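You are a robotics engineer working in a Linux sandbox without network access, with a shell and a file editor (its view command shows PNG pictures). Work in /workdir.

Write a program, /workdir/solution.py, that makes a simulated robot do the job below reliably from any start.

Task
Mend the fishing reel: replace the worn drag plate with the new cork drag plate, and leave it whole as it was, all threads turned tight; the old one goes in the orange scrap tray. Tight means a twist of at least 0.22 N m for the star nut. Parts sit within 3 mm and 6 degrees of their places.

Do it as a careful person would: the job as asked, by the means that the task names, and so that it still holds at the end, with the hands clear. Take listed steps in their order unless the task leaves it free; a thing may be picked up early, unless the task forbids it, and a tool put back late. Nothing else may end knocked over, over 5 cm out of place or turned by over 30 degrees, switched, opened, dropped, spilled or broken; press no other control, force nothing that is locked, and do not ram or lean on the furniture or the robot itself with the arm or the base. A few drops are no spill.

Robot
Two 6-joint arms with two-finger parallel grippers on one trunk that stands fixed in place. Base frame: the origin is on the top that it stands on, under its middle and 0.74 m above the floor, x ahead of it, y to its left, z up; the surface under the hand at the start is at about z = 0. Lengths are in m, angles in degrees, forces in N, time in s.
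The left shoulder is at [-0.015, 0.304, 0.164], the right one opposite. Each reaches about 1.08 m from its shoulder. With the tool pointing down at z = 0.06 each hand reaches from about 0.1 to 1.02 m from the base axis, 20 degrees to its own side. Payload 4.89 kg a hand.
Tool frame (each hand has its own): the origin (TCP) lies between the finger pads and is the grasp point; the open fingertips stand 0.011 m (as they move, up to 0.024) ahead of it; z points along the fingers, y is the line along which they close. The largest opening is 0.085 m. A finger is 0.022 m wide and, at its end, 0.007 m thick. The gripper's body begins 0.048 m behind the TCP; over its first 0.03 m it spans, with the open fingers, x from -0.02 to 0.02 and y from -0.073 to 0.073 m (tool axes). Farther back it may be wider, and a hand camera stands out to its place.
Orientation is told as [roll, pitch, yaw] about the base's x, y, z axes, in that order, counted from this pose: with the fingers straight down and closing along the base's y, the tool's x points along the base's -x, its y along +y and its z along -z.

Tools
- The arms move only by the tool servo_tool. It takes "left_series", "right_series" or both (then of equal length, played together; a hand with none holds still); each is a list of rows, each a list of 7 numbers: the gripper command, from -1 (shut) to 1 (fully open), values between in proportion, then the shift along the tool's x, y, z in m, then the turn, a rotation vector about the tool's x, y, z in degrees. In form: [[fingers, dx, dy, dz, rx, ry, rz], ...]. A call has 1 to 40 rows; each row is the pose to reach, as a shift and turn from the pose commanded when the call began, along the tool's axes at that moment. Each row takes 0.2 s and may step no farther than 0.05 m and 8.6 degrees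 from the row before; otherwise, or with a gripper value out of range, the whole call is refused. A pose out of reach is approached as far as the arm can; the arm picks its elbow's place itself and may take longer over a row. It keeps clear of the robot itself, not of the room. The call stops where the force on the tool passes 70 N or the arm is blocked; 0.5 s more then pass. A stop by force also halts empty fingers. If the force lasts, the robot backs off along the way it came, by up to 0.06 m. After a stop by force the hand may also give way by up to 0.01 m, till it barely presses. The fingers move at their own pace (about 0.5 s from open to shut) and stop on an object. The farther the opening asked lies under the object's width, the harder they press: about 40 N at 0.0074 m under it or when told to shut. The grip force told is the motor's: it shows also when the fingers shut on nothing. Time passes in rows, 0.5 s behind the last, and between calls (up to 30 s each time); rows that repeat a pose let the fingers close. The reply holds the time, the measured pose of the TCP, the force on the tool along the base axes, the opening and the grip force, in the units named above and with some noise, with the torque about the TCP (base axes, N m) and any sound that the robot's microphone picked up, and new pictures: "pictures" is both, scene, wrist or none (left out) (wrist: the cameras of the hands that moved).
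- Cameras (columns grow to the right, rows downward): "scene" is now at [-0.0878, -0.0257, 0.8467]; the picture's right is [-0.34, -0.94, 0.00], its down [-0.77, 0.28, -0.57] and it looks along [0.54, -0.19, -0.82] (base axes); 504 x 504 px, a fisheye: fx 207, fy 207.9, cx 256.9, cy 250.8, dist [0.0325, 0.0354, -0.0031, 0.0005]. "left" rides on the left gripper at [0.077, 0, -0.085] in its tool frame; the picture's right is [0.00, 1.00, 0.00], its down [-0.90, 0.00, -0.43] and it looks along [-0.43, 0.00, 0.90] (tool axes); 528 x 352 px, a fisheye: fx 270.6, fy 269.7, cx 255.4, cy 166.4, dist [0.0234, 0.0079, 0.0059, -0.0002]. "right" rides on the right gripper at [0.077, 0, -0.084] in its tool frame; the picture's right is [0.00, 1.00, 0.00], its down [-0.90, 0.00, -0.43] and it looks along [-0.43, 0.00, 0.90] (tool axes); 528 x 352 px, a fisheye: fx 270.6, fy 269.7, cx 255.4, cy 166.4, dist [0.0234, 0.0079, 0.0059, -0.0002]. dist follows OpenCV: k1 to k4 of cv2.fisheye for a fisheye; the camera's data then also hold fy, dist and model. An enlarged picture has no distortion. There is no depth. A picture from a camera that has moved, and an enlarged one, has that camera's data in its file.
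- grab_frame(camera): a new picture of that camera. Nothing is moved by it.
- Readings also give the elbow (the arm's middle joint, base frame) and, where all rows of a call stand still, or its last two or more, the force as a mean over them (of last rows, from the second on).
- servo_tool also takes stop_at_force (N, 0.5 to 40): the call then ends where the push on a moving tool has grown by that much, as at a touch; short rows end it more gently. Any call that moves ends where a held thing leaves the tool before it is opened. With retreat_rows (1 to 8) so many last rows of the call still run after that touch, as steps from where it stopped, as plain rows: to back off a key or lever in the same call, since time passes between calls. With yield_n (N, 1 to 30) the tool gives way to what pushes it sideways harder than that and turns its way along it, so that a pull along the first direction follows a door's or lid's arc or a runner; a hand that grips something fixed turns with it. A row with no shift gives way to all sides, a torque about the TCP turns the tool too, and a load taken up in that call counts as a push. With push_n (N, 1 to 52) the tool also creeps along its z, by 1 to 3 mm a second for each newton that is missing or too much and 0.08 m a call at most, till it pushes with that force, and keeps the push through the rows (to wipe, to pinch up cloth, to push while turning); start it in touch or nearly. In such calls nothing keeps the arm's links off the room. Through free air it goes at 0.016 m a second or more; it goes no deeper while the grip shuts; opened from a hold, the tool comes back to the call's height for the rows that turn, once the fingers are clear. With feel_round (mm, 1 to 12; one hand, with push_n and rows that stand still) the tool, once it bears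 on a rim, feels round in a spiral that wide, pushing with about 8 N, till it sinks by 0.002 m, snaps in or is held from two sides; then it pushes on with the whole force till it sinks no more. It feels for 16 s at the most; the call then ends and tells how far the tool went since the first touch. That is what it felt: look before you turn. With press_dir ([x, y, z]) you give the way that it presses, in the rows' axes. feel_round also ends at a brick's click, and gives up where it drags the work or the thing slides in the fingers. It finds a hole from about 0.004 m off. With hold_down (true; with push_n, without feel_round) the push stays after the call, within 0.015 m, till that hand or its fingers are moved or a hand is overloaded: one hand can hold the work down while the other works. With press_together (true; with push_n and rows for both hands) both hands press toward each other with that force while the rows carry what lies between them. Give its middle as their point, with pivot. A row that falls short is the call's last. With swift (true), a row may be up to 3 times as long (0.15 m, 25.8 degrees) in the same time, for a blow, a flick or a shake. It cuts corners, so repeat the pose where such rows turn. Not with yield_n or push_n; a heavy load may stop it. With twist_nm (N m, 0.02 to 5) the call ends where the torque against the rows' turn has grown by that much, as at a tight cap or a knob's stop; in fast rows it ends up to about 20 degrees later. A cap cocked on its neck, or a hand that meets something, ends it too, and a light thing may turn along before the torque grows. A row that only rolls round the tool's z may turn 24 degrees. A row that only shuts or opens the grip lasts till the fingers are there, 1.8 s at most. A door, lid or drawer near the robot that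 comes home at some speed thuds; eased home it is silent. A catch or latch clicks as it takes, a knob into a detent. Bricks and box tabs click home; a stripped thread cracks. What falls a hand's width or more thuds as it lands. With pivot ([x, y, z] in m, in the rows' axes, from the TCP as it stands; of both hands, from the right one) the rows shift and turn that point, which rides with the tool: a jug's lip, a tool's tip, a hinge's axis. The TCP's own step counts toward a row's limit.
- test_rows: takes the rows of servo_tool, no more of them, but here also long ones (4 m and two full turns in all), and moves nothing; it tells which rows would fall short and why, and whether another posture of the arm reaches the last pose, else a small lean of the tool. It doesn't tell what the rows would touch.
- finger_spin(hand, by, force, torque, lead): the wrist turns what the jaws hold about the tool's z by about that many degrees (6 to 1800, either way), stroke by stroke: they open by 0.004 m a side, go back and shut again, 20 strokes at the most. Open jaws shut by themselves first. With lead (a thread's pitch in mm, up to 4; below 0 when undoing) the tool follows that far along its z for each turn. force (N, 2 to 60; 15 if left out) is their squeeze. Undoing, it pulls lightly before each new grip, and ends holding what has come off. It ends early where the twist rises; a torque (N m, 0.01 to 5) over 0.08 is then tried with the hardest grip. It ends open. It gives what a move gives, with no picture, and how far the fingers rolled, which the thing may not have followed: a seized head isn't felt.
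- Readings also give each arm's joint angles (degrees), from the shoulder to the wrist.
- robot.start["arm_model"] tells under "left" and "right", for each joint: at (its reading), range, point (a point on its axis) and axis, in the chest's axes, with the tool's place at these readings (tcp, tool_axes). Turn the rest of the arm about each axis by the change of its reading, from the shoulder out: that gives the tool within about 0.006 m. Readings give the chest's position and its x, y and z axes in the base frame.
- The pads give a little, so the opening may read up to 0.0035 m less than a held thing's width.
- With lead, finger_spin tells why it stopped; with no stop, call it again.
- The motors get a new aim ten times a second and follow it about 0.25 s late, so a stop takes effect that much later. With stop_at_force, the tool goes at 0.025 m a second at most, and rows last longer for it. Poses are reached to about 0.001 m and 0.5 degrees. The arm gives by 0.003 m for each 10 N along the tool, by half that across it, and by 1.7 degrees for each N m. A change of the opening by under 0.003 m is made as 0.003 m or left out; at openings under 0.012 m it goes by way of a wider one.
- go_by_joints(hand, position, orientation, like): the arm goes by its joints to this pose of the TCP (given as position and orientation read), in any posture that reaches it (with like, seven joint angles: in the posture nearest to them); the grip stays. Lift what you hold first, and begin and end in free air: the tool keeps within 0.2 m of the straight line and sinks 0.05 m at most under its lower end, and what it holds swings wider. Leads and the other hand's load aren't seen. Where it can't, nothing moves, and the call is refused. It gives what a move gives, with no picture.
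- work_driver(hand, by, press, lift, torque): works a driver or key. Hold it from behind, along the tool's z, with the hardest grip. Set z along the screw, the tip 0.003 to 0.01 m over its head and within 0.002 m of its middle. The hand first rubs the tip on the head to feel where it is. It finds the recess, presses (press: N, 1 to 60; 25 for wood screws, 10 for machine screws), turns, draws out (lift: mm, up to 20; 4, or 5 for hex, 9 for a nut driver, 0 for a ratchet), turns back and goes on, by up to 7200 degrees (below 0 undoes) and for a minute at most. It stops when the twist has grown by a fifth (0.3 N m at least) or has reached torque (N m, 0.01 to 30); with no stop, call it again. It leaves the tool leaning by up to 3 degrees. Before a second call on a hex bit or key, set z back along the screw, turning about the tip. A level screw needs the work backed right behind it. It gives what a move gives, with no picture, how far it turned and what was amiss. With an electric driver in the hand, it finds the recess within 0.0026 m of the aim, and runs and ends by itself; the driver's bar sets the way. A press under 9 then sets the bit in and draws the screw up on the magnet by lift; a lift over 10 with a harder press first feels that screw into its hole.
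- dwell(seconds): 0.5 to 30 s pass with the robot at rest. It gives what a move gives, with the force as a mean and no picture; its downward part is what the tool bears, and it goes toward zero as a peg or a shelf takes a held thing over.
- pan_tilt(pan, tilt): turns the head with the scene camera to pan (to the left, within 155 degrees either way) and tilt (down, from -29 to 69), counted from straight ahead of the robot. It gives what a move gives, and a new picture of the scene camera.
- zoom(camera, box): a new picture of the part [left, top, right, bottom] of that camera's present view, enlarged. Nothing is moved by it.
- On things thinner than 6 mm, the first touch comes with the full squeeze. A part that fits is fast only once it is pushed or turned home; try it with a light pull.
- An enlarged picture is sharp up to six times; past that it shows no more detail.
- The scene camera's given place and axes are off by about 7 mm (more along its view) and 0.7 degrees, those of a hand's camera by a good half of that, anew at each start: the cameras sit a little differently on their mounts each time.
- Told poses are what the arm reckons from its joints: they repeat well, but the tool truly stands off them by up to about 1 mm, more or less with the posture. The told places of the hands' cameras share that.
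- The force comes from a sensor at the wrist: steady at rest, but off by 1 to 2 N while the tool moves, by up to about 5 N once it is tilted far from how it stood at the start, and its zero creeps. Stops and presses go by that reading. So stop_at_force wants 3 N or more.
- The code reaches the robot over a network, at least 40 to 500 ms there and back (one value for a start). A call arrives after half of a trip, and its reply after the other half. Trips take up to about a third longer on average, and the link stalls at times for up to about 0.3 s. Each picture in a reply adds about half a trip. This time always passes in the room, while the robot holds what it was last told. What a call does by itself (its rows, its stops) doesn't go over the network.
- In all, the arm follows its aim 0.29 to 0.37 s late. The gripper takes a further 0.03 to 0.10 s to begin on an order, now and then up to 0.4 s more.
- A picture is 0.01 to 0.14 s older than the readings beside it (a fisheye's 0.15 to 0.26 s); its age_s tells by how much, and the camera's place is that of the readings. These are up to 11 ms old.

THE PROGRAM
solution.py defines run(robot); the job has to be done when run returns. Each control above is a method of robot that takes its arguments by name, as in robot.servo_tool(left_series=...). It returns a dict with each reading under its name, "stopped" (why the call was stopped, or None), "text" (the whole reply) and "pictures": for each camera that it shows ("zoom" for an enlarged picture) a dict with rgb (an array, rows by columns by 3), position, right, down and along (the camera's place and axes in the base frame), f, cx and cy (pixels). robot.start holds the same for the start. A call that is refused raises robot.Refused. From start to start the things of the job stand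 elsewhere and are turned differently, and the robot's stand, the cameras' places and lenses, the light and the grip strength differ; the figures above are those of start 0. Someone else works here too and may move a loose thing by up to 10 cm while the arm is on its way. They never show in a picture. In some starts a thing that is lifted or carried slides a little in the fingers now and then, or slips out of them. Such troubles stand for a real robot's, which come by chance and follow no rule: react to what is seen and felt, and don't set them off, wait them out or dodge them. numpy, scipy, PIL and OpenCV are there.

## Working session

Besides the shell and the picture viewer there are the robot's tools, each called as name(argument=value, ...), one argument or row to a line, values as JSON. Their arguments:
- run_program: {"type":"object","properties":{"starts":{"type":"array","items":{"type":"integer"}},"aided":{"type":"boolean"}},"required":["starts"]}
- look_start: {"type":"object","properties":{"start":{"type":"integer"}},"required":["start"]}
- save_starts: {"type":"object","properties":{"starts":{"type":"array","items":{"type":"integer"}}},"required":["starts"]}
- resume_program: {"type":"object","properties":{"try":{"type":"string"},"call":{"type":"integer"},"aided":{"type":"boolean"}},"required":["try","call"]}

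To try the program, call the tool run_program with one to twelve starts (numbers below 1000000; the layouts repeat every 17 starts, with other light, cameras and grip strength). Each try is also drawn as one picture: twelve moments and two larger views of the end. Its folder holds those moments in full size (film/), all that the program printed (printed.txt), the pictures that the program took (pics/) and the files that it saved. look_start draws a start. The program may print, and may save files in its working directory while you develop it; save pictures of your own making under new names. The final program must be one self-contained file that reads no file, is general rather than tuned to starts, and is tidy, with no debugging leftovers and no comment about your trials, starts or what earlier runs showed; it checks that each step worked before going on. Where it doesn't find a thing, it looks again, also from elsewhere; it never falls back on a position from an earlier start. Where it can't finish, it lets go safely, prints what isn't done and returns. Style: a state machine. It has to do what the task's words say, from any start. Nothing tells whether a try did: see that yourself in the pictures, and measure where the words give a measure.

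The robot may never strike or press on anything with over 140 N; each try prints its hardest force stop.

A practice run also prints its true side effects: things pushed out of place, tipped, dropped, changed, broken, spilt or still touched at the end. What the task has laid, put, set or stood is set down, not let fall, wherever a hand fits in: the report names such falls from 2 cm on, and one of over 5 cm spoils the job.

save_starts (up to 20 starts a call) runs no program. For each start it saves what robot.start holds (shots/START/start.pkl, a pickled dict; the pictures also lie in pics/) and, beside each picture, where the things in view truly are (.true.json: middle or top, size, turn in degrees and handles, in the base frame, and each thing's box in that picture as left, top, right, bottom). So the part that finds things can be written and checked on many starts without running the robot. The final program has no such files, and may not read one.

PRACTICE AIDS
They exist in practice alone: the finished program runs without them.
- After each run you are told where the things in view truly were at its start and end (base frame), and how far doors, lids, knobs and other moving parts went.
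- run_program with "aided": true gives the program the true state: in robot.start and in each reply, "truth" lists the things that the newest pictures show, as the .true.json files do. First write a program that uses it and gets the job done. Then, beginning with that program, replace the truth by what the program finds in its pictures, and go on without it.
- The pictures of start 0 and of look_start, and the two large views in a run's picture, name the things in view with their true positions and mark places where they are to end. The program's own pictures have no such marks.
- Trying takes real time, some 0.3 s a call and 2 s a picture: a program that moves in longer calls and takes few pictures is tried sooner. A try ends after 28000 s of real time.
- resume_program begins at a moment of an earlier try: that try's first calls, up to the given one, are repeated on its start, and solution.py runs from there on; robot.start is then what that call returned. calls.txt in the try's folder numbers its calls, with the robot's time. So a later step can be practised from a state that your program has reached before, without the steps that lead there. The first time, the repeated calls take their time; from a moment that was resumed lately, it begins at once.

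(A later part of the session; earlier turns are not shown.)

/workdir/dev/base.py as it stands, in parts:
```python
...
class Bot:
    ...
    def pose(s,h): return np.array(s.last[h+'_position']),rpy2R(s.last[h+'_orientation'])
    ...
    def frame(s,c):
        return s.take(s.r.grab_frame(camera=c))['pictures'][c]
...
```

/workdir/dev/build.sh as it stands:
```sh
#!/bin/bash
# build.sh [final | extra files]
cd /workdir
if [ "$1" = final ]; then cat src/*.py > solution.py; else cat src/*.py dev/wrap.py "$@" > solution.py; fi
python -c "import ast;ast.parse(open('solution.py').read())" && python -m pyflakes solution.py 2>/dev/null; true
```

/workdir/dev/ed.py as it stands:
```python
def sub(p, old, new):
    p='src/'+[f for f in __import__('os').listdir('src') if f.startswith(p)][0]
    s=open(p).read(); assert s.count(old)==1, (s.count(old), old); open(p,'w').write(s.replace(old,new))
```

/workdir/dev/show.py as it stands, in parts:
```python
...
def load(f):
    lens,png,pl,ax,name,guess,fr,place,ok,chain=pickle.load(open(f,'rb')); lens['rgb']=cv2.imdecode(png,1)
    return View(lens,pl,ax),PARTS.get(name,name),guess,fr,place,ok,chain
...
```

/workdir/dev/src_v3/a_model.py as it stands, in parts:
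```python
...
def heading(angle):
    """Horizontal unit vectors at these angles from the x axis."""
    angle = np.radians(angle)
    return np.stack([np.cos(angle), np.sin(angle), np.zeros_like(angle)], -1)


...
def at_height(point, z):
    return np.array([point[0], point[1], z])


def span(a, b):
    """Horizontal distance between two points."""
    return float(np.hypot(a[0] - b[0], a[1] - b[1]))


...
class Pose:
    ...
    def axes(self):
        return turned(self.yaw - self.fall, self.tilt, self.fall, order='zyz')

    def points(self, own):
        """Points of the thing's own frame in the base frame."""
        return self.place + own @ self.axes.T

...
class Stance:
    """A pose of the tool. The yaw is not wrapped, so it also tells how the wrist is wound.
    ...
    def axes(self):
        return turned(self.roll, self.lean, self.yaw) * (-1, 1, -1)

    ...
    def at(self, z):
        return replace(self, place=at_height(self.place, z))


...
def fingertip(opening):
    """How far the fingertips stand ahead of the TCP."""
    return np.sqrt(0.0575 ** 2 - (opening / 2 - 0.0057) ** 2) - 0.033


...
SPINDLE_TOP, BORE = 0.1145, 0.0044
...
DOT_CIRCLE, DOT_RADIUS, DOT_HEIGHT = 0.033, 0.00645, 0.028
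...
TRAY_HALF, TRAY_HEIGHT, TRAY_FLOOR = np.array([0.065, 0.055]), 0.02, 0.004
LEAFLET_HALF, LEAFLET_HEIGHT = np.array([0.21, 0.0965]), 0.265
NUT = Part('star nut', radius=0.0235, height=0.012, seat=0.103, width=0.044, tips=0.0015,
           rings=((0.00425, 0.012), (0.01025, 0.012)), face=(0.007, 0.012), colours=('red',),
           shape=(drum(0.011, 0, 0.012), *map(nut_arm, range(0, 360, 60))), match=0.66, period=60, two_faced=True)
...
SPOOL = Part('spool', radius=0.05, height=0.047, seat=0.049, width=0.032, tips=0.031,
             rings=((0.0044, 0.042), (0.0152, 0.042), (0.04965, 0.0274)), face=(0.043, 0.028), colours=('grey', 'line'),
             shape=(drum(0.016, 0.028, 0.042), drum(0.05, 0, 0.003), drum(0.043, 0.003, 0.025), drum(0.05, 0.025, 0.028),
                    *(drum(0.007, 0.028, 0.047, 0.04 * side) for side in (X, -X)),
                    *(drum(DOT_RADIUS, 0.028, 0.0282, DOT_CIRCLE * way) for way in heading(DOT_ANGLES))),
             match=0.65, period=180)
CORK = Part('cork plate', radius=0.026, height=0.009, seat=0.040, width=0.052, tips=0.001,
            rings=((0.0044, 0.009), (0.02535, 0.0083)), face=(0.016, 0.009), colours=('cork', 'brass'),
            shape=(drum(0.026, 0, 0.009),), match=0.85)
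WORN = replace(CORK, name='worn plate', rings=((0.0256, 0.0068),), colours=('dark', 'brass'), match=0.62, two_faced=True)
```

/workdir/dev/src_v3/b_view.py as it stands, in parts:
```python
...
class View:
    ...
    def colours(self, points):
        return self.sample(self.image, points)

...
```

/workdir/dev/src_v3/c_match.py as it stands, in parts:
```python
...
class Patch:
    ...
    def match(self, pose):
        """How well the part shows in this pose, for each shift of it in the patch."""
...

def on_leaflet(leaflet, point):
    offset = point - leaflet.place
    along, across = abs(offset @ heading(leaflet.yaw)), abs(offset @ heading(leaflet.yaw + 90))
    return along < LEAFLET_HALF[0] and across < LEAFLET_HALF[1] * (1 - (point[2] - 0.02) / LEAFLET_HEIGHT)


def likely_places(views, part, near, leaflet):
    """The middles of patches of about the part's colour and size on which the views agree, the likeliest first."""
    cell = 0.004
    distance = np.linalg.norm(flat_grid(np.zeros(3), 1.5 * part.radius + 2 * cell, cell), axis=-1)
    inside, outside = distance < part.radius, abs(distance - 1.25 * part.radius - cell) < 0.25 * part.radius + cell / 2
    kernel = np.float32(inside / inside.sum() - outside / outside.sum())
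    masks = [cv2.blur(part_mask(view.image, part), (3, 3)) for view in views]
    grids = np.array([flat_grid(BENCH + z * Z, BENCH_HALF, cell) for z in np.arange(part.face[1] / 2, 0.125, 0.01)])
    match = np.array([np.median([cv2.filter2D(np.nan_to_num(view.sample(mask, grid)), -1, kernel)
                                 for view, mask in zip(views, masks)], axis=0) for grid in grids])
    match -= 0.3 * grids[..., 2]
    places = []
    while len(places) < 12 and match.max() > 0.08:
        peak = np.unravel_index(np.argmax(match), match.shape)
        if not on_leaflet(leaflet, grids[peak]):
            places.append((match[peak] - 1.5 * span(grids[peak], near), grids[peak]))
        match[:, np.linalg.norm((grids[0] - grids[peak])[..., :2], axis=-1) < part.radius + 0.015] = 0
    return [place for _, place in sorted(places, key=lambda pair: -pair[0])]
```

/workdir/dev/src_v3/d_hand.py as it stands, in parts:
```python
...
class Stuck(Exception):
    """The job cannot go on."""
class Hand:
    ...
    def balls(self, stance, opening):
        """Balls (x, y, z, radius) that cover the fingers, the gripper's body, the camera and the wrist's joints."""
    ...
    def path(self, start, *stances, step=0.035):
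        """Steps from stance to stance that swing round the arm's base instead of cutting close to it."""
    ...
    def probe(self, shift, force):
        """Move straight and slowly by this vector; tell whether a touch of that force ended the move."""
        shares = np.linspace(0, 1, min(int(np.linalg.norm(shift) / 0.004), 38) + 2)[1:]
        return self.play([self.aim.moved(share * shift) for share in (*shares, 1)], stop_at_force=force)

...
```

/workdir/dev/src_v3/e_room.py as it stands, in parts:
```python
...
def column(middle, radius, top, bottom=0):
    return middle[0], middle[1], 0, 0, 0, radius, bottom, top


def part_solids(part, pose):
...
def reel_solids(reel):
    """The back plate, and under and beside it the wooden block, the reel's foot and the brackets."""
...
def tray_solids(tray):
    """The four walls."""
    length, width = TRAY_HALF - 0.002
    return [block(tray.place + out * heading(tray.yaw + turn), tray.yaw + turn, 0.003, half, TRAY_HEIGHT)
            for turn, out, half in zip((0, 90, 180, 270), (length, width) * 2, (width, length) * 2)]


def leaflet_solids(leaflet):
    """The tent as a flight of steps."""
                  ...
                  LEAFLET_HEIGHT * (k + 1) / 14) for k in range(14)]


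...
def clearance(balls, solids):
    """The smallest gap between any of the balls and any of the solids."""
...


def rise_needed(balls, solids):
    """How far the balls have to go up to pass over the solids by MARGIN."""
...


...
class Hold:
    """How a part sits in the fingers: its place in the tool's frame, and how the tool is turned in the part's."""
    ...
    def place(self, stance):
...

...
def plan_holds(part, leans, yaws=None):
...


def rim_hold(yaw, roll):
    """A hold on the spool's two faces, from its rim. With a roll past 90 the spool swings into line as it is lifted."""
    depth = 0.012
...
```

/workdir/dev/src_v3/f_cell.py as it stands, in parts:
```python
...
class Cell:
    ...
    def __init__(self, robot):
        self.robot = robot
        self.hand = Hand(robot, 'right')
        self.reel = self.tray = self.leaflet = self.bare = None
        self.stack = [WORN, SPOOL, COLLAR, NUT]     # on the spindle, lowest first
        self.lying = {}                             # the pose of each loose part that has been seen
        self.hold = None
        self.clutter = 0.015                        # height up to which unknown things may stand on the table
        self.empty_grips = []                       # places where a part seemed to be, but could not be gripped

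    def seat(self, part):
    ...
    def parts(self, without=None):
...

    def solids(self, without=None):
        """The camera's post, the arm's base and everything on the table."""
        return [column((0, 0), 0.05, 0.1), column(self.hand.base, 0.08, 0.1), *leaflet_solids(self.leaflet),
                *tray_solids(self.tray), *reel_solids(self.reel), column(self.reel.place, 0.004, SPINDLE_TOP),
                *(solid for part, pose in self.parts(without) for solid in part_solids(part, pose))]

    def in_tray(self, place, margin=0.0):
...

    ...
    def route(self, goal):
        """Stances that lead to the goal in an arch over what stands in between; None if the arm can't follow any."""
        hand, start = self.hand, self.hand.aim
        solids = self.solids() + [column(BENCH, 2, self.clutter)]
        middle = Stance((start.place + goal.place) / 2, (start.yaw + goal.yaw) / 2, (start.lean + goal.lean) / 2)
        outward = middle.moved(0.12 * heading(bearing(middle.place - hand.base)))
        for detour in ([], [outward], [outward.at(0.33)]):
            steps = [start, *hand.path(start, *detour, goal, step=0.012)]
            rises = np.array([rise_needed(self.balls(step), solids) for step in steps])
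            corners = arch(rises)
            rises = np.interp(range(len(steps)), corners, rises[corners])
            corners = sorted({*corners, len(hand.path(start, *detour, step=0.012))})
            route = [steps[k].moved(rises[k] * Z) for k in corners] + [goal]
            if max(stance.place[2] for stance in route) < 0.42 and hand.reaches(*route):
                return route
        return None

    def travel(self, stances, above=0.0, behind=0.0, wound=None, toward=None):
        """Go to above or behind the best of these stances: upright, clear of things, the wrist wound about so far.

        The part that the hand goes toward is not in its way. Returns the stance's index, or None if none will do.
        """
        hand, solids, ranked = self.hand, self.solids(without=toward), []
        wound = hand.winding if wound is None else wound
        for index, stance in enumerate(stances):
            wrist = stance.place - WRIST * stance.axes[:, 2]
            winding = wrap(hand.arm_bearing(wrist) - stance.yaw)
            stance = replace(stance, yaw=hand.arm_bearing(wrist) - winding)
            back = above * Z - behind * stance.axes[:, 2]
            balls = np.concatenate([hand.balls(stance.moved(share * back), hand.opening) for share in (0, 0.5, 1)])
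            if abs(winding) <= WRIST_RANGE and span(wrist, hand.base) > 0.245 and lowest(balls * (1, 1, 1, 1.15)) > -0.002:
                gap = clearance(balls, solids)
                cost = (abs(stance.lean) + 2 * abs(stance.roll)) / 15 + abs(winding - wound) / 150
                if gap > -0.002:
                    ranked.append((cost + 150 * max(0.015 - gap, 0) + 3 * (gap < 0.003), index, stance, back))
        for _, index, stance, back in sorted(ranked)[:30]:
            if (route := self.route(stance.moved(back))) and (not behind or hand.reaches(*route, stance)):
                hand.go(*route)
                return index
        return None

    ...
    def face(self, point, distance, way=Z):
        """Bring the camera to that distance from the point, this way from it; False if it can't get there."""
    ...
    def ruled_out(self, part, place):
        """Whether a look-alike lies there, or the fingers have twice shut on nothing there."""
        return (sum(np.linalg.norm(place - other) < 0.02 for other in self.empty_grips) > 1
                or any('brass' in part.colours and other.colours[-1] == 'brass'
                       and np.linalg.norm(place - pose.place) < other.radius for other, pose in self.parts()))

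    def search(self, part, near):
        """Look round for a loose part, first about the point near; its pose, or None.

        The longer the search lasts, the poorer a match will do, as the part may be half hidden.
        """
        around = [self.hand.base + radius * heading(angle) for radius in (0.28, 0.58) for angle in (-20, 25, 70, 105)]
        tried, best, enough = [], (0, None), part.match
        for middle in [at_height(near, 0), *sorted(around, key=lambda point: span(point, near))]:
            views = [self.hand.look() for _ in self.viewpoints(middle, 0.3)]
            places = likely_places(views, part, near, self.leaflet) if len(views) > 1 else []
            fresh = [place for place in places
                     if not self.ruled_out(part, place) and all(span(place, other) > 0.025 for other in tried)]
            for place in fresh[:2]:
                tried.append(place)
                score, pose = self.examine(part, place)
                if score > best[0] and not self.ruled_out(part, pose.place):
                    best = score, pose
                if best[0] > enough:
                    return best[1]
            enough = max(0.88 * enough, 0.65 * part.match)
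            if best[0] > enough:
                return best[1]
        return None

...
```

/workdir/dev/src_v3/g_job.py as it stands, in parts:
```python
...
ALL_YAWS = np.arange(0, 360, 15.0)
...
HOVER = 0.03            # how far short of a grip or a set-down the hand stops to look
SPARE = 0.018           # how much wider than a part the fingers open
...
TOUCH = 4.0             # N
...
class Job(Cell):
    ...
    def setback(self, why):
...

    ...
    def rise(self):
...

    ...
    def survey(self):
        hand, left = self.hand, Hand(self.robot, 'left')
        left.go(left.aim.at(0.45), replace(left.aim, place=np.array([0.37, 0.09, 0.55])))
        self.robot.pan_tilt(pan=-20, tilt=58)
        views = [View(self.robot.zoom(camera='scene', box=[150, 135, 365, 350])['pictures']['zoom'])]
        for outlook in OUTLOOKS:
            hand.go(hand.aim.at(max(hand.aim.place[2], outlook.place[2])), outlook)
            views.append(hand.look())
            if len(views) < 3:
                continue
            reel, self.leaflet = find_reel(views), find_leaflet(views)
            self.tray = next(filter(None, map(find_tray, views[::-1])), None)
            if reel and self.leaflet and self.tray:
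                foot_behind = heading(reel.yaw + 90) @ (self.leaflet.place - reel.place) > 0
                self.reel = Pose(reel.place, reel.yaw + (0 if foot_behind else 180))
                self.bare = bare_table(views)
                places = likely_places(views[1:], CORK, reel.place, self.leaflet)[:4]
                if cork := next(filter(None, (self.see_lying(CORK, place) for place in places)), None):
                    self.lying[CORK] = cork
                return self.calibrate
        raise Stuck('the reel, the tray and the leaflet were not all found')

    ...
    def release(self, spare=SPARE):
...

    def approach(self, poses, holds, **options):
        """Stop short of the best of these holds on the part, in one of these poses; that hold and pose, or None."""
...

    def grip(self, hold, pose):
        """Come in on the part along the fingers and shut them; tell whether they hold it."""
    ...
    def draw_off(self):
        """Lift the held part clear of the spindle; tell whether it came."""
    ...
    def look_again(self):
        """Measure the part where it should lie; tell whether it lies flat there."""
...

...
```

```bash
cd /workdir && python - <<'E'
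import json,glob,numpy as np
for s in range(17):
    T={}
    for f in glob.glob(f'shots/{s}/pics/*.true.json'):
        d=json.load(open(f))
        for t in (d if isinstance(d,list) else d.get('things',[])): T[t['name']]=t
    r=T.get('reel spool'); 
    if not r: print(s,'no spool',list(T)); continue
    p=np.array(r['centre'][:2]); L=T.get('reel leaflet'); y=np.radians(r['yaw'])
    u=np.array([np.cos(y),np.sin(y)]); v=np.array([-u[1],u[0]])
    if L and (np.array(L['centre'][:2])-p)@v<0: u,v=-u,-v
    print(s,p,r['yaw'],' | '.join('%s %.2f %.2f y%.0f'%(k[:9],(np.array(t['centre'][:2])-p)@u,(np.array(t['centre'][:2])-p)@v,t['yaw']) for k,t in T.items() if 'centre' in t and k not in('reel spool','brass collar','star nut','worn drag plate')))
E
```

```text
0 [ 0.18  -0.102] -45.0 new cork  0.11 -0.03 y114 | reel leaf 0.06 0.21 y-47 | blue fish 0.46 0.33 y-45 | orange sc 0.35 -0.09 y-47
1 [ 0.251 -0.173] -45.0 new cork  0.05 -0.17 y158 | reel leaf -0.02 0.27 y-34 | orange sc 0.35 -0.04 y-31
2 [ 0.251 -0.173] -45.0 new cork  0.07 -0.13 y-141 | blue fish 0.46 0.33 y-45 | reel leaf -0.00 0.32 y-31 | orange sc 0.29 -0.01 y-51
3 [ 0.251 -0.173] -45.0 new cork  0.11 -0.12 y-58 | reel leaf 0.03 0.33 y-46 | orange sc 0.32 0.12 y-30
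4 [ 0.18  -0.102] -45.0 new cork  0.05 -0.20 y-114 | reel leaf 0.07 0.23 y-42 | orange sc 0.16 0.02 y-89
5 [ 0.18  -0.102] -45.0 new cork  0.07 -0.03 y154 | reel leaf 0.03 0.22 y-50 | orange sc 0.27 -0.06 y-157
6 [ 0.305 -0.1  ] -90.0 new cork  0.14 -0.05 y-8 | blue fish 0.46 0.33 y-90 | reel leaf 0.00 0.31 y-103 | orange sc 0.35 0.12 y-85
7 [ 0.251 -0.173] -45.0 new cork  0.06 -0.16 y142 | reel leaf 0.07 0.32 y-43 | orange sc 0.23 0.06 y-129
8 [ 0.18  -0.102] -45.0 new cork  -0.10 -0.02 y-162 | reel leaf -0.03 0.22 y-36 | blue fish 0.46 0.33 y-45 | orange sc 0.22 -0.10 y47
9 [ 0.305 -0.15 ] -90.0 new cork  0.08 -0.07 y-173 | orange sc 0.26 0.06 y-152 | reel leaf 0.03 0.33 y-89 | blue fish 0.46 0.33 y-90
10 [ 0.305 -0.15 ] -90.0 new cork  -0.12 0.05 y111 | reel leaf 0.02 0.28 y-99 | blue fish 0.46 0.33 y-90
11 [ 0.251 -0.173] -45.0 new cork  0.02 -0.14 y26 | reel leaf 0.02 0.34 y-48
12 [ 0.305 -0.15 ] -90.0 new cork  0.13 -0.17 y10 | reel leaf -0.12 0.31 y-95 | blue fish 0.46 0.33 y-90 | orange sc 0.20 0.02 y-94
13 [ 0.305 -0.15 ] -90.0 new cork  0.10 -0.02 y-86 | reel leaf -0.03 0.34 y-85 | orange sc 0.06 -0.19 y-27
14 [ 0.18  -0.102] -45.0 new cork  0.02 -0.13 y-109 | reel leaf 0.01 0.25 y-44 | orange sc 0.15 0.03 y113
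15 [ 0.18  -0.102] -45.0 new cork  0.22 0.06 y-74 | reel leaf 0.12 0.22 y-47 | orange sc 0.18 -0.13 y0
16 [ 0.305 -0.15 ] -90.0 new cork  0.19 -0.11 y-119 | blue fish 0.46 0.33 y-90 | orange sc 0.36 0.03 y-86 | reel leaf 0.09 0.27 y-103
```

```bash
cd /workdir && echo total; grep -h -c "rescue/probe" runs/0[23]*/log.txt | paste -sd+ | bc; grep -H "rescue/probe\|rescue/draw_off" runs/0[23]*/log.txt | grep "stopped" | cut -c1-200; echo; grep -n -E "^==|^!!|DROP|loc|likely" runs/035_start14/log.txt | cut -c1-160 | tail -42
```

```text
total
runs/035_start9/log.txt:451 803.7 rescue/draw_off/probe 28 {'stop_at_force': 12.0} [307.9 -198.9 51.0] [41.0, 3.4, 2.2] F [-1.4, -7.9, -0.4] T [0.67, -0.23, 0.13] w39.1 f35 j-23 stopped in row 3 (righ
runs/035_start9/log.txt:452 804.9 rescue/draw_off/probe 28 {'stop_at_force': 12.0} [307.8 -199.7 50.8] [41.6, 3.3, 2.4] F [-2.2, -9.2, -0.4] T [0.66, -0.25, 0.06] w38.4 f35 j-24 stopped in row 3 (righ
runs/035_start9/log.txt:453 806.0 rescue/draw_off/probe 28 {'stop_at_force': 12.0} [308.0 -200.4 50.7] [42.6, 3.0, 2.6] F [-1.4, -7.6, -0.4] T [0.69, -0.24, 0.1] w37.2 f35 j-26 stopped in row 3 (right
runs/035_start9/log.txt:454 807.1 rescue/draw_off/probe 28 {'stop_at_force': 12.0} [307.9 -201.2 50.3] [43.3, 2.7, 2.8] F [-2.4, -7.2, -0.3] T [0.72, -0.28, 0.07] w36.0 f35 j-28 stopped in row 3 (righ

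493:== scrap worn plate call 511
494:== park worn plate call 511
500:== fetch worn plate call 517
507:== scrap worn plate call 525
508:== park worn plate call 525
514:== fetch worn plate call 531
521:== scrap worn plate call 539
522:== park worn plate call 539
528:== fetch worn plate call 545
535:== scrap worn plate call 553
536:== park worn plate call 553
542:== fetch worn plate call 559
549:== scrap worn plate call 567
550:== park worn plate call 567
556:== fetch worn plate call 573
563:== scrap worn plate call 581
564:== park worn plate call 581
570:== fetch worn plate call 587
577:== scrap worn plate call 595
578:== park worn plate call 595
584:== fetch worn plate call 601
591:== scrap worn plate call 609
592:== park worn plate call 609
598:== fetch worn plate call 615
605:== scrap worn plate call 623
606:== park worn plate call 623
612:== fetch worn plate call 629
619:== scrap worn plate call 637
620:== park worn plate call 637
626:== fetch worn plate call 643
633:== scrap worn plate call 651
634:== park worn plate call 651
640:== fetch worn plate call 657
647:== scrap worn plate call 665
648:== park worn plate call 665
654:== fetch worn plate call 671
661:== scrap worn plate call 679
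662:== park worn plate call 679
668:== fetch worn plate call 685
675:== scrap worn plate call 693
676:!! scrap Stuck('the worn plate does not go into the tray')
677:== give_up worn plate call 693bash: bc: command not found
```

```bash
cd /workdir && cat > /tmp/e1.py <<'E'
import sys; sys.path.insert(0,'dev')
from ed import sub
# likely places: no parts in mid-air, inside things
sub('c_match', '''def on_leaflet(leaflet, point):
    offset = point - leaflet.place
    along, across = abs(offset @ heading(leaflet.yaw)), abs(offset @ heading(leaflet.yaw + 90))
    return along < LEAFLET_HALF[0] and across < LEAFLET_HALF[1] * (1 - (point[2] - 0.02) / LEAFLET_HEIGHT)


def likely_places(views, part, near, leaflet):
''', '''def highest_rest(points, reel):
    """How high the middle of a loose part can lie at these points: on the reel, or else on the table."""
    return np.where(np.linalg.norm((points - reel.place)[..., :2], axis=-1) < 0.1, 0.14, 0.065)


def likely_places(views, part, near, reel):
''')
sub('c_match', '''    match -= 0.3 * grids[..., 2]
    places = []
    while len(places) < 12 and match.max() > 0.08:
        peak = np.unravel_index(np.argmax(match), match.shape)
        if not on_leaflet(leaflet, grids[peak]):
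            places.append((match[peak] - 1.5 * span(grids[peak], near), grids[peak]))
''', '''    match = (match - 0.3 * grids[..., 2]) * (grids[..., 2] < highest_rest(grids, reel))
    places = []
    while len(places) < 30 and match.max() > 0.08:
        peak = np.unravel_index(np.argmax(match), match.shape)
        places.append((match[peak] - 1.5 * span(grids[peak], near), grids[peak]))
''')
sub('f_', '''        self.empty_grips = []                       # places where a part seemed to be, but could not be gripped
''', '''        self.failed_grips = []                      # stances in which a fallen part could not be taken
''')
sub('f_', '''    def solids(self, without=None):
        """The camera's post, the arm's base and everything on the table."""
        return [column((0, 0), 0.05, 0.1), column(self.hand.base, 0.08, 0.1), *leaflet_solids(self.leaflet),
                *tray_solids(self.tray), *reel_solids(self.reel), column(self.reel.place, 0.004, SPINDLE_TOP),
                *(solid for part, pose in self.parts(without) for solid in part_solids(part, pose))]
''', '''    def fixtures(self):
        """The camera's post, the arm's base, the leaflet and the reel's frame."""
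        return [column((0, 0), 0.05, 0.1), column(self.hand.base, 0.08, 0.1),
                *leaflet_solids(self.leaflet), *reel_solids(self.reel)]

    def solids(self, without=None):
        return [*self.fixtures(), *tray_solids(self.tray), column(self.reel.place, 0.004, SPINDLE_TOP),
                *(solid for part, pose in self.parts(without) for solid in part_solids(part, pose))]

    def out_of_bounds(self, balls):
        """How far the balls reach past the leaflet, toward the wall behind it."""
        depths = (balls[:, :3] - self.leaflet.place) @ heading(self.reel.yaw + 90) + balls[:, 3]
        return max(depths.max() - 0.04, 0)
''')
sub('f_', '''            rises = np.array([rise_needed(self.balls(step), solids) for step in steps])
''', '''            bodies = [self.balls(step) for step in steps]
            if max(map(self.out_of_bounds, bodies)) > self.out_of_bounds(bodies[0]) + 0.005:
                continue
            rises = np.array([rise_needed(balls, solids) for balls in bodies])
''')
sub('f_', '''                if gap > -0.002:
''', '''                if gap > -0.002 and not self.out_of_bounds(balls):
''')
sub('f_', '''        """Whether a look-alike lies there, or the fingers have twice shut on nothing there."""
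        return (sum(np.linalg.norm(place - other) < 0.02 for other in self.empty_grips) > 1
                or any('brass' in part.colours and other.colours[-1] == 'brass'
                       and np.linalg.norm(place - pose.place) < other.radius for other, pose in self.parts()))
''', '''        """Whether the part's middle can't be there, a look-alike lies there or grips there keep failing."""
        point = np.array([[*place, 0]])
        return (place[2] > highest_rest(place, self.reel) or self.out_of_bounds(point)
                or clearance(point, self.fixtures()) <= 0
                or any('brass' in part.colours and other.colours[-1] == 'brass'
                       and np.linalg.norm(place - pose.place) < other.radius for other, pose in self.parts())
                or sum(np.linalg.norm(place - grip.place) < part.radius + 0.015 for grip in self.failed_grips) > 2)

    def candidates(self, views, part, near):
        return [place for place in likely_places(views, part, near, self.reel) if not self.ruled_out(part, place)]
''')
sub('f_', '''            places = likely_places(views, part, near, self.leaflet) if len(views) > 1 else []
            fresh = [place for place in places
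                     if not self.ruled_out(part, place) and all(span(place, other) > 0.025 for other in tried)]
''', '''            places = self.candidates(views, part, near) if len(views) > 1 else []
            fresh = [place for place in places if all(span(place, other) > 0.025 for other in tried)]
''')
sub('f_', '''not self.ruled_out(part, pose.place):''', '''not self.ruled_out(part, pose.points(part.face[1] / 2 * Z)):''')
sub('f_', '''max(0.88 * enough''', '''max(0.92 * enough''')
sub('a_', '''match=0.65, period=180''', '''match=0.7, period=180''')
sub('g_', '''likely_places(views[1:], CORK, reel.place, self.leaflet)[:4]''', '''self.candidates(views[1:], CORK, reel.place)[:4]''')
E
python /tmp/e1.py && grep -n "likely\|leaflet" dev/wrap.py | cut -c1-200; grep -h "likely.*cork" runs/028*/log.txt | cut -c1-150 | head -12
```

```text
41:_likely = likely_places
42:def likely_places(views, part, near, leaflet):
43:    out = _likely(views, part, near, leaflet); _seen[0] += 1; LOG('   likely%d' % _seen[0], part.name, len(views), ' '.join(map(_mm, out[:5])))
44:    _pickle.dump(([({k: x for k, x in v.lens.items() if k != 'rgb'}, cv2.imencode('.png', v.lens['rgb'])[1], v.place, v.axes) for v in views], part.name, near, (leaflet.place, leaflet.yaw)), open('
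   likely1 cork plate 2 [370.0 -214.0 14.5] [262.0 -38.0 114.5] [250.0 2.0 74.5] [218.0 -26.0 24.5] [366.0 -114.0 124.5]
   likely1 cork plate 2 [198.0 -338.0 24.5] [382.0 -134.0 34.5] [402.0 -170.0 14.5] [426.0 -382.0 94.5] [-54.0 106.0 44.5]
   likely18 cork plate 3 [238.0 -278.0 24.5] [210.0 -210.0 114.5] [386.0 -174.0 4.5] [390.0 -118.0 4.5] [478.0 -238.0 124.5]
   likely1 cork plate 2 [230.0 -202.0 24.5] [318.0 -82.0 104.5] [226.0 -50.0 54.5] [218.0 -6.0 4.5] [250.0 -238.0 104.5]
   likely16 cork plate 3 [246.0 -146.0 4.5] [250.0 -70.0 24.5] [226.0 -106.0 114.5] [298.0 -246.0 4.5] [210.0 -26.0 14.5]
   likely19 cork plate 3 [234.0 -166.0 4.5] [246.0 -66.0 14.5] [218.0 -26.0 4.5] [306.0 -82.0 114.5] [302.0 -246.0 4.5]
   likely1 cork plate 2 [170.0 -326.0 14.5] [294.0 -94.0 4.5] [326.0 -126.0 4.5] [482.0 -94.0 114.5] [386.0 -66.0 104.5]
   likely1 cork plate 2 [210.0 -318.0 24.5] [290.0 -98.0 4.5] [326.0 -134.0 4.5] [286.0 -18.0 124.5] [410.0 -30.0 34.5]
   likely1 cork plate 2 [238.0 -338.0 24.5] [290.0 -94.0 4.5] [322.0 -138.0 14.5] [450.0 -54.0 104.5] [418.0 -18.0 54.5]
   likely1 cork plate 2 [78.0 -282.0 24.5] [246.0 -54.0 4.5] [118.0 -294.0 84.5] [226.0 -10.0 94.5] [210.0 34.0 54.5]
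   likely1 cork plate 2 [206.0 -174.0 4.5] [250.0 -58.0 4.5] [226.0 -210.0 84.5] [310.0 -34.0 74.5] [394.0 -126.0 124.5]
   likely1 cork plate 2 [258.0 -250.0 14.5] [390.0 -122.0 14.5] [398.0 -78.0 4.5] [370.0 -158.0 74.5] [278.0 -286.0 124.5]
```

```bash
cd /workdir && cat > /tmp/e2.py <<'E'
import sys; sys.path.insert(0,'dev')
from ed import sub
sub('g_', '''        choices = [(hold, pose) for pose, hold in product(poses, holds)
                   if -42 < hold.at(pose).lean < 57 and abs(hold.at(pose).roll) < (70 if hold.roll else 30)]
        index = self.travel([hold.at(pose) for hold, pose in choices], behind=HOVER, toward=self.part, **options)
''', '''        def worth_trying(hold, pose):
            stance = hold.at(pose)
            return (-42 < stance.lean < 57 and abs(stance.roll) < (70 if hold.roll else 30)
                    and not any(stance.near(failed, 0.015, 25) for failed in self.failed_grips))

        choices = [choice for choice in product(holds, poses) if worth_trying(*choice)]
        index = self.travel([hold.at(pose) for hold, pose in choices], behind=HOVER, toward=self.part, **options)
''')
sub('a_', '''        return replace(self, place=at_height(self.place, z))
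''', '''        return replace(self, place=at_height(self.place, z))

    def near(self, other, distance, angle):
        turn = Rotation.from_matrix(self.axes.T @ other.axes).magnitude()
        return np.linalg.norm(self.place - other.place) < distance and np.degrees(turn) < angle
''')
sub('d_', '''        turn = Rotation.from_matrix(now.axes.T @ aim.axes).magnitude()
        self.aim = now if turn > np.radians(2) or np.linalg.norm(now.place - aim.place) > 0.004 else aim
''', '''        self.aim = aim if aim.near(now, 0.004, 2) else now
''')
sub('g_', '''        flat = pose.tilt < 15 and pose.place[2] < TRAY_HEIGHT / 2 and self.look_again()
        return self.decide if flat and span(pose.place, self.reel.place) > 0.06 + part.radius else self.rescue
''', '''        flat = pose.tilt < 15 and pose.place[2] < TRAY_HEIGHT / 2 and self.look_again()
        in_the_way = span(pose.place, self.reel.place) < 0.06 + part.radius or self.in_tray(pose.place)
        return self.decide if flat and not in_the_way else self.rescue
''')
sub('g_', '''        holds = plan_holds(part, (-15, 0, 15, 25, 35, 50), range(0, 360, 30 if part is NUT else 15))
        if part is SPOOL:
            between_knobs = [yaw for yaw in ALL_YAWS if abs(part.turn(yaw)) <= 45]
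            holds += [rim_hold(yaw, roll) for yaw, roll in product(between_knobs, (90, -90, 125, -125))]
        else:
            holds += plan_holds(part, (65, 80, 90, 105), range(0, 360, 30 if part is NUT else 15))
        for spare in (SPARE, SPARE / 2):
            self.release(spare)
            if choice := self.approach(poses, holds):
                break
        else:
            raise Stuck(f'the {part.name} lies where the fingers cannot get at it')
        if not self.grip(*choice):
            self.empty_grips.append(pose.place)
            return self.recover
        del self.lying[part]
        if span(pose.place, self.reel.place) < 0.01:
            self.draw_off()
        else:
            hand.probe(-HOVER * hand.aim.axes[:, 2], 3 * TOUCH)
        return self.scrap if part is WORN else self.park
''', '''        for spare in (SPARE, SPARE / 2):
            self.release(spare)
            if choice := self.approach(poses, rescue_holds(part)):
                break
        else:
            raise Stuck(f'the {part.name} lies where the fingers cannot get at it')
        hold, pose = choice
        if self.grip(hold, pose):
            on_spindle = span(pose.place, self.reel.place) < 0.01
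            if self.draw_off() if on_spindle else not hand.probe(-HOVER * hand.aim.axes[:, 2], 3 * TOUCH):
                del self.lying[part]
                return self.scrap if part is WORN else self.park
            self.let_go(f'the {part.name} is caught')
        self.failed_grips.append(hold.at(pose))
        return self.recover
''')
sub('g_', '''        self.release()
        hand.probe(-HOVER * along, 3 * TOUCH)
        self.setback(f'the {self.part.name} could not be gripped')
        return False
''', '''        self.let_go(f'the {self.part.name} could not be gripped')
        return False

    def let_go(self, why):
        """Open the fingers and draw them back from something that has not worked."""
        self.release()
        self.hand.probe(-HOVER * self.hand.aim.axes[:, 2], 3 * TOUCH)
        self.setback(why)
''')
sub('g_', '''            self.setback(f'the {self.part.name} does not come off the spindle')
            self.threaded = self.part is NUT
            self.release()
            self.rise()
''', '''            self.threaded = self.part is NUT
            self.let_go(f'the {self.part.name} does not come off the spindle')
''')
sub('g_', '''        self.release()
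        self.rise()
        self.setback('the star nut does not run down its thread')
        self.askew = True
''', '''        self.askew = True
        self.let_go('the star nut does not run down its thread')
''')
sub('g_', '''                    self.setback('the hand keeps being stopped')
''', '''                    self.setback('the hand keeps being stopped', weight=12)
''')
sub('g_', '''    def setback(self, why):
        self.setbacks += 1
''', '''    def setback(self, why, weight=1):
        self.setbacks += weight
''')
sub('e_', '''    return Hold(SPOOL, (fingertip(DOT_HEIGHT) - depth) * Z - between @ Stance(Z, yaw, 0, roll).axes, yaw, 0, roll)
''', '''    return Hold(SPOOL, (fingertip(DOT_HEIGHT) - depth) * Z - between @ Stance(Z, yaw, 0, roll).axes, yaw, 0, roll)


def rescue_holds(part):
    """All the holds by which a part that lies awkwardly may be taken."""
    leans, steep_leans = (-15, 0, 15, 25, 35, 50), (65, 80, 90, 105)
    if part is not SPOOL:
        return plan_holds(part, leans + steep_leans, range(0, 360, 30 if part is NUT else 15))
    between_knobs = [yaw for yaw in range(0, 360, 15) if abs(part.turn(yaw)) <= 45]
    rim_holds = [rim_hold(yaw, roll) for yaw, roll in product(between_knobs, (90, -90, 125, -125))]
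    return plan_holds(part, leans, between_knobs) + rim_holds
''')
E
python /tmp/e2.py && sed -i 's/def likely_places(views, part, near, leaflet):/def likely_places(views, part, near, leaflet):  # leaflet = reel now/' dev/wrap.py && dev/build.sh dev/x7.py
```

```text
(no output)
```

run_program(
  starts=[0,6,9,14,16,3,5,13],
)

```text
start 0: the program ran to its end; ended at 655 s after 361 calls; force stops 0; side effects: none; picture: runs/036_start0/film.png
truly, at the start (base frame, m): new cork drag plate middle [0.234, -0.204, 0.005], turned 114.0 degrees; reel spool middle [0.18, -0.102, 0.072], turned -45.0 degrees; brass collar middle [0.18, -0.102, 0.097], turned -45.0 degrees; star nut middle [0.18, -0.102, 0.109], turned -45.0 degrees; scrap top [0.364, -0.412, 0.004], turned -47.0 degrees; reel leaflet middle [0.37, 0.003, 0.133], turned -47.0 degrees; blue fishing line spool middle [0.742, -0.191, 0.011], turned -45.0 degrees; orange scrap tray middle [0.364, -0.412, 0.01], turned -47.0 degrees
truly, at the end (base frame, m): new cork drag plate middle [0.18, -0.102, 0.045], turned 142.0 degrees; reel spool middle [0.181, -0.103, 0.073], turned -45.0 degrees; brass collar middle [0.301, -0.25, 0.006], turned -90.0 degrees; star nut middle [0.358, -0.212, 0.006], turned 128.0 degrees; worn drag plate middle [0.365, -0.411, 0.009], turned -150.0 degrees; scrap top [0.364, -0.412, 0.004], turned -47.0 degrees; reel leaflet middle [0.37, 0.003, 0.133], turned -47.0 degrees; orange scrap tray middle [0.364, -0.412, 0.01], turned -47.0 degrees
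t=655 calls=361 setbacks=6 D326 Slipped@park:spoo D30 Slipped@put_on:spoo D0 Slipped@put_on:spoo D77 Slipped@put_on:spoo D76 Slipped@put_on:spoo D77 Slipped@put_on:spoo

start 6: the program ran to its end; ended at 697 s after 537 calls; force stops 0; side effects: none; picture: runs/036_start6/film.png
truly, at the start (base frame, m): new cork drag plate middle [0.255, -0.245, 0.005], turned -8.0 degrees; reel spool middle [0.305, -0.1, 0.072], turned -90.0 degrees; brass collar middle [0.305, -0.1, 0.097], turned -90.0 degrees; star nut middle [0.305, -0.1, 0.109], turned -90.0 degrees; scrap top [0.425, -0.449, 0.004], turned -85.0 degrees; blue fishing line spool middle [0.64, -0.56, 0.011], turned -90.0 degrees; reel leaflet middle [0.616, -0.103, 0.133], turned -103.0 degrees; orange scrap tray middle [0.425, -0.449, 0.01], turned -85.0 degrees
truly, at the end (base frame, m): new cork drag plate middle [0.305, -0.1, 0.045], turned 7.0 degrees; reel spool middle [0.305, -0.1, 0.073], turned 91.0 degrees; brass collar middle [0.21, -0.14, 0.006], turned -165.0 degrees; star nut middle [0.287, 0.003, 0.006], turned 86.0 degrees; worn drag plate middle [0.423, -0.449, 0.009], turned -150.0 degrees; scrap top [0.425, -0.449, 0.004], turned -85.0 degrees; reel leaflet middle [0.616, -0.103, 0.133], turned -103.0 degrees; orange scrap tray middle [0.425, -0.449, 0.01], turned -85.0 degrees
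t=696 calls=537 setbacks=6 D56 Slipped@park:spoo D214 Slipped@put_on:spoo D0 Slipped@put_on:spoo D15 Slipped@put_on:spoo rescue:spoo D17 Slipped@put_on:spoo rescue:spoo D37 Slipped@put_on:spoo rescue:spoo

start 9: the program ran to its end; ended at 1619 s after 1426 calls; force stops 0; side effects: none; picture: runs/036_start9/film.png
truly, at the start (base frame, m): new cork drag plate middle [0.239, -0.23, 0.005], turned -173.0 degrees; reel spool middle [0.305, -0.15, 0.072], turned -90.0 degrees; brass collar middle [0.305, -0.15, 0.097], turned -90.0 degrees; star nut middle [0.305, -0.15, 0.109], turned -90.0 degrees; scrap top [0.369, -0.412, 0.004], turned -152.0 degrees; orange scrap tray middle [0.369, -0.412, 0.01], turned -152.0 degrees; reel leaflet middle [0.639, -0.18, 0.133], turned -89.0 degrees; blue fishing line spool middle [0.64, -0.61, 0.011], turned -90.0 degrees
truly, at the end (base frame, m): new cork drag plate middle [0.305, -0.15, 0.045], turned -156.0 degrees; reel spool middle [0.306, -0.15, 0.073], turned 90.0 degrees; brass collar middle [0.21, -0.109, 0.006], turned -105.0 degrees; star nut middle [0.28, -0.04, 0.006], turned 90.0 degrees; worn drag plate middle [0.369, -0.413, 0.009], turned -134.0 degrees; scrap top [0.369, -0.412, 0.004], turned -152.0 degrees; orange scrap tray middle [0.369, -0.412, 0.01], turned -152.0 degrees; reel leaflet middle [0.639, -0.18, 0.133], turned -89.0 degrees
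t=1619 calls=1426 setbacks=10 D65 Slipped@park:spoo rescue:spoo Slipped@lift_off:worn D47 Slipped@put_on:spoo rescue:spoo D18 Slipped@put_on:spoo rescue:spoo Slipped@park:spoo rescue:spoo Slipped@park:spoo rescue:spoo Slipped@rescue:spoo rescue:spoo D44 Slipped@put_on:spoo rescue:spoo D0 Slipped@put_on:spoo rescue:spoo D18 Slipped@put_on:spoo rescue:spoo

start 14: the program ran to its end; ended at 598 s after 308 calls; force stops 1, the hardest at 70 N; side effects: none; picture: runs/036_start14/film.png
truly, at the start (base frame, m): new cork drag plate middle [0.101, -0.207, 0.005], turned -109.0 degrees; reel spool middle [0.18, -0.102, 0.072], turned -45.0 degrees; brass collar middle [0.18, -0.102, 0.097], turned -45.0 degrees; star nut middle [0.18, -0.102, 0.109], turned -45.0 degrees; scrap top [0.311, -0.188, 0.004], turned 113.0 degrees; reel leaflet middle [0.363, 0.068, 0.133], turned -44.0 degrees; orange scrap tray middle [0.311, -0.188, 0.01], turned 113.0 degrees
truly, at the end (base frame, m): new cork drag plate middle [0.18, -0.103, 0.045], turned -107.0 degrees; reel spool middle [0.337, -0.108, 0.026], turned -87.0 degrees; brass collar middle [0.39, -0.28, 0.006], turned -90.0 degrees; star nut middle [0.33, -0.32, 0.006], turned 150.0 degrees; worn drag plate middle [0.313, -0.194, 0.009], turned -64.0 degrees; scrap top [0.318, -0.2, 0.004], turned 107.0 degrees; reel leaflet middle [0.365, 0.073, 0.133], turned -43.0 degrees; orange scrap tray middle [0.318, -0.2, 0.01], turned 107.0 degrees
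Not done, because the spool lies where the fingers cannot get at it: the spool is not on the reel; the collar is not on the reel; the star nut is not on the reel; the star nut has not been tightened.
t=598 calls=308 setbacks=4 D163 Slipped@park:spoo rescue:spoo D184 Slipped@put_on:spoo rescue:spoo D80 Slipped@put_on:spoo rescue:spoo D0 Slipped@put_on:spoo rescue:spoo Stuck@rescue:spoo give_up:spoo

start 16: the program ran to its end; ended at 700 s after 421 calls; force stops 0; side effects: none; picture: runs/036_start16/film.png
truly, at the start (base frame, m): new cork drag plate middle [0.198, -0.337, 0.005], turned -119.0 degrees; reel spool middle [0.305, -0.15, 0.072], turned -90.0 degrees; brass collar middle [0.305, -0.15, 0.097], turned -90.0 degrees; star nut middle [0.305, -0.15, 0.109], turned -90.0 degrees; scrap top [0.332, -0.506, 0.004], turned -86.0 degrees; blue fishing line spool middle [0.64, -0.61, 0.011], turned -90.0 degrees; orange scrap tray middle [0.332, -0.506, 0.01], turned -86.0 degrees; reel leaflet middle [0.576, -0.243, 0.133], turned -103.0 degrees
truly, at the end (base frame, m): new cork drag plate middle [0.305, -0.15, 0.045], turned -78.0 degrees; reel spool middle [0.305, -0.15, 0.073], turned 90.0 degrees; brass collar middle [0.21, -0.11, 0.006], turned -134.0 degrees; star nut middle [0.25, -0.05, 0.006], turned 15.0 degrees; worn drag plate middle [0.329, -0.515, 0.009], turned -135.0 degrees; scrap top [0.33, -0.513, 0.004], turned -89.0 degrees; reel leaflet middle [0.579, -0.243, 0.133], turned -103.0 degrees; orange scrap tray middle [0.33, -0.513, 0.01], turned -89.0 degrees
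t=700 calls=421 setbacks=6 D81 Slipped@park:spoo rescue:spoo D128 Slipped@put_on:spoo D17 Slipped@put_on:spoo rescue:spoo D0 Slipped@put_on:spoo rescue:spoo D64 Slipped@put_on:spoo D23 Slipped@put_on:spoo

start 3: the program ran to its end; ended at 1637 s after 2106 calls; force stops 0; side effects: none; picture: runs/036_start3/film.png
truly, at the start (base frame, m): new cork drag plate middle [0.242, -0.333, 0.005], turned -58.0 degrees; reel spool middle [0.251, -0.173, 0.072], turned -45.0 degrees; brass collar middle [0.251, -0.173, 0.097], turned -45.0 degrees; star nut middle [0.251, -0.173, 0.109], turned -45.0 degrees; scrap top [0.566, -0.314, 0.004], turned -30.0 degrees; reel leaflet middle [0.511, 0.038, 0.133], turned -46.0 degrees; orange scrap tray middle [0.566, -0.314, 0.01], turned -30.0 degrees
truly, at the end (base frame, m): new cork drag plate middle [0.251, -0.173, 0.045], turned -12.0 degrees; reel spool middle [0.45, -0.663, 0.05], turned -78.0 degrees; brass collar middle [0.18, -0.1, 0.006], turned -45.0 degrees; star nut middle [0.31, -0.27, 0.006], turned 165.0 degrees; worn drag plate middle [0.574, -0.315, 0.009], turned -57.0 degrees; scrap top [0.575, -0.316, 0.004], turned -27.0 degrees
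Not done, because the spool was not found: the spool is not on the reel; the collar is not on the reel; the star nut is not on the reel; the star nut has not been tightened.
t=1636 calls=2106 setbacks=7 D113 Slipped@park:spoo rescue:spoo D32 Slipped@put_on:spoo rescue:spoo rescue:spoo D117 Slipped@put_on:spoo D66 Slipped@put_on:spoo rescue:spoo D75 Slipped@put_on:spoo D48 Slipped@put_on:spoo Stuck@recover:spoo give_up:spoo

start 5: the program ran to its end; ended at 743 s after 376 calls; force stops 0; side effects: rl spool was dropped, not set down; picture: runs/036_start5/film.png
truly, at the start (base frame, m): new cork drag plate middle [0.209, -0.178, 0.005], turned 154.0 degrees; reel spool middle [0.18, -0.102, 0.072], turned -45.0 degrees; brass collar middle [0.18, -0.102, 0.097], turned -45.0 degrees; star nut middle [0.18, -0.102, 0.109], turned -45.0 degrees; scrap top [0.332, -0.334, 0.004], turned -157.0 degrees; reel leaflet middle [0.362, 0.034, 0.133], turned -50.0 degrees; orange scrap tray middle [0.332, -0.334, 0.01], turned -157.0 degrees
truly, at the end (base frame, m): new cork drag plate middle [0.18, -0.103, 0.045], turned 169.0 degrees; reel spool middle [0.18, -0.103, 0.073], turned -45.0 degrees; brass collar middle [0.27, -0.23, 0.006], turned -62.0 degrees; star nut middle [0.296, -0.159, 0.006], turned 160.0 degrees; worn drag plate middle [0.332, -0.333, 0.009], turned -104.0 degrees; scrap top [0.332, -0.334, 0.004], turned -157.0 degrees; reel leaflet middle [0.379, 0.066, 0.133], turned -40.0 degrees; orange scrap tray middle [0.332, -0.334, 0.01], turned -157.0 degrees
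t=743 calls=376 setbacks=6 D311 Slipped@park:spoo D167 Slipped@put_on:spoo D114 Slipped@put_on:spoo rescue:spoo D84 Slipped@put_on:spoo rescue:spoo D260 Slipped@put_on:spoo D198 Slipped@put_on:spoo

start 13: the program ran to its end; ended at 650 s after 408 calls; force stops 0; side effects: none; picture: runs/036_start13/film.png
truly, at the start (base frame, m): new cork drag plate middle [0.282, -0.245, 0.005], turned -86.0 degrees; reel spool middle [0.305, -0.15, 0.072], turned -90.0 degrees; brass collar middle [0.305, -0.15, 0.097], turned -90.0 degrees; star nut middle [0.305, -0.15, 0.109], turned -90.0 degrees; scrap top [0.118, -0.213, 0.004], turned -27.0 degrees; reel leaflet middle [0.647, -0.122, 0.133], turned -85.0 degrees; orange scrap tray middle [0.118, -0.213, 0.01], turned -27.0 degrees
truly, at the end (base frame, m): new cork drag plate middle [0.305, -0.15, 0.045], turned -41.0 degrees; reel spool middle [0.306, -0.15, 0.073], turned -90.0 degrees; brass collar middle [0.21, -0.111, 0.006], turned -135.0 degrees; star nut middle [0.25, -0.05, 0.006], turned 15.0 degrees; worn drag plate middle [0.118, -0.214, 0.009], turned -75.0 degrees; scrap top [0.118, -0.213, 0.004], turned -27.0 degrees; orange scrap tray middle [0.118, -0.213, 0.01], turned -27.0 degrees; reel leaflet middle [0.647, -0.122, 0.133], turned -85.0 degrees
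t=650 calls=408 setbacks=7 D78 Slipped@park:spoo rescue:spoo Slipped@fetch:cork D94 Slipped@put_on:spoo D28 Slipped@put_on:spoo D25 Slipped@put_on:spoo rescue:spoo D119 Slipped@put_on:spoo D26 Slipped@put_on:spoo
```

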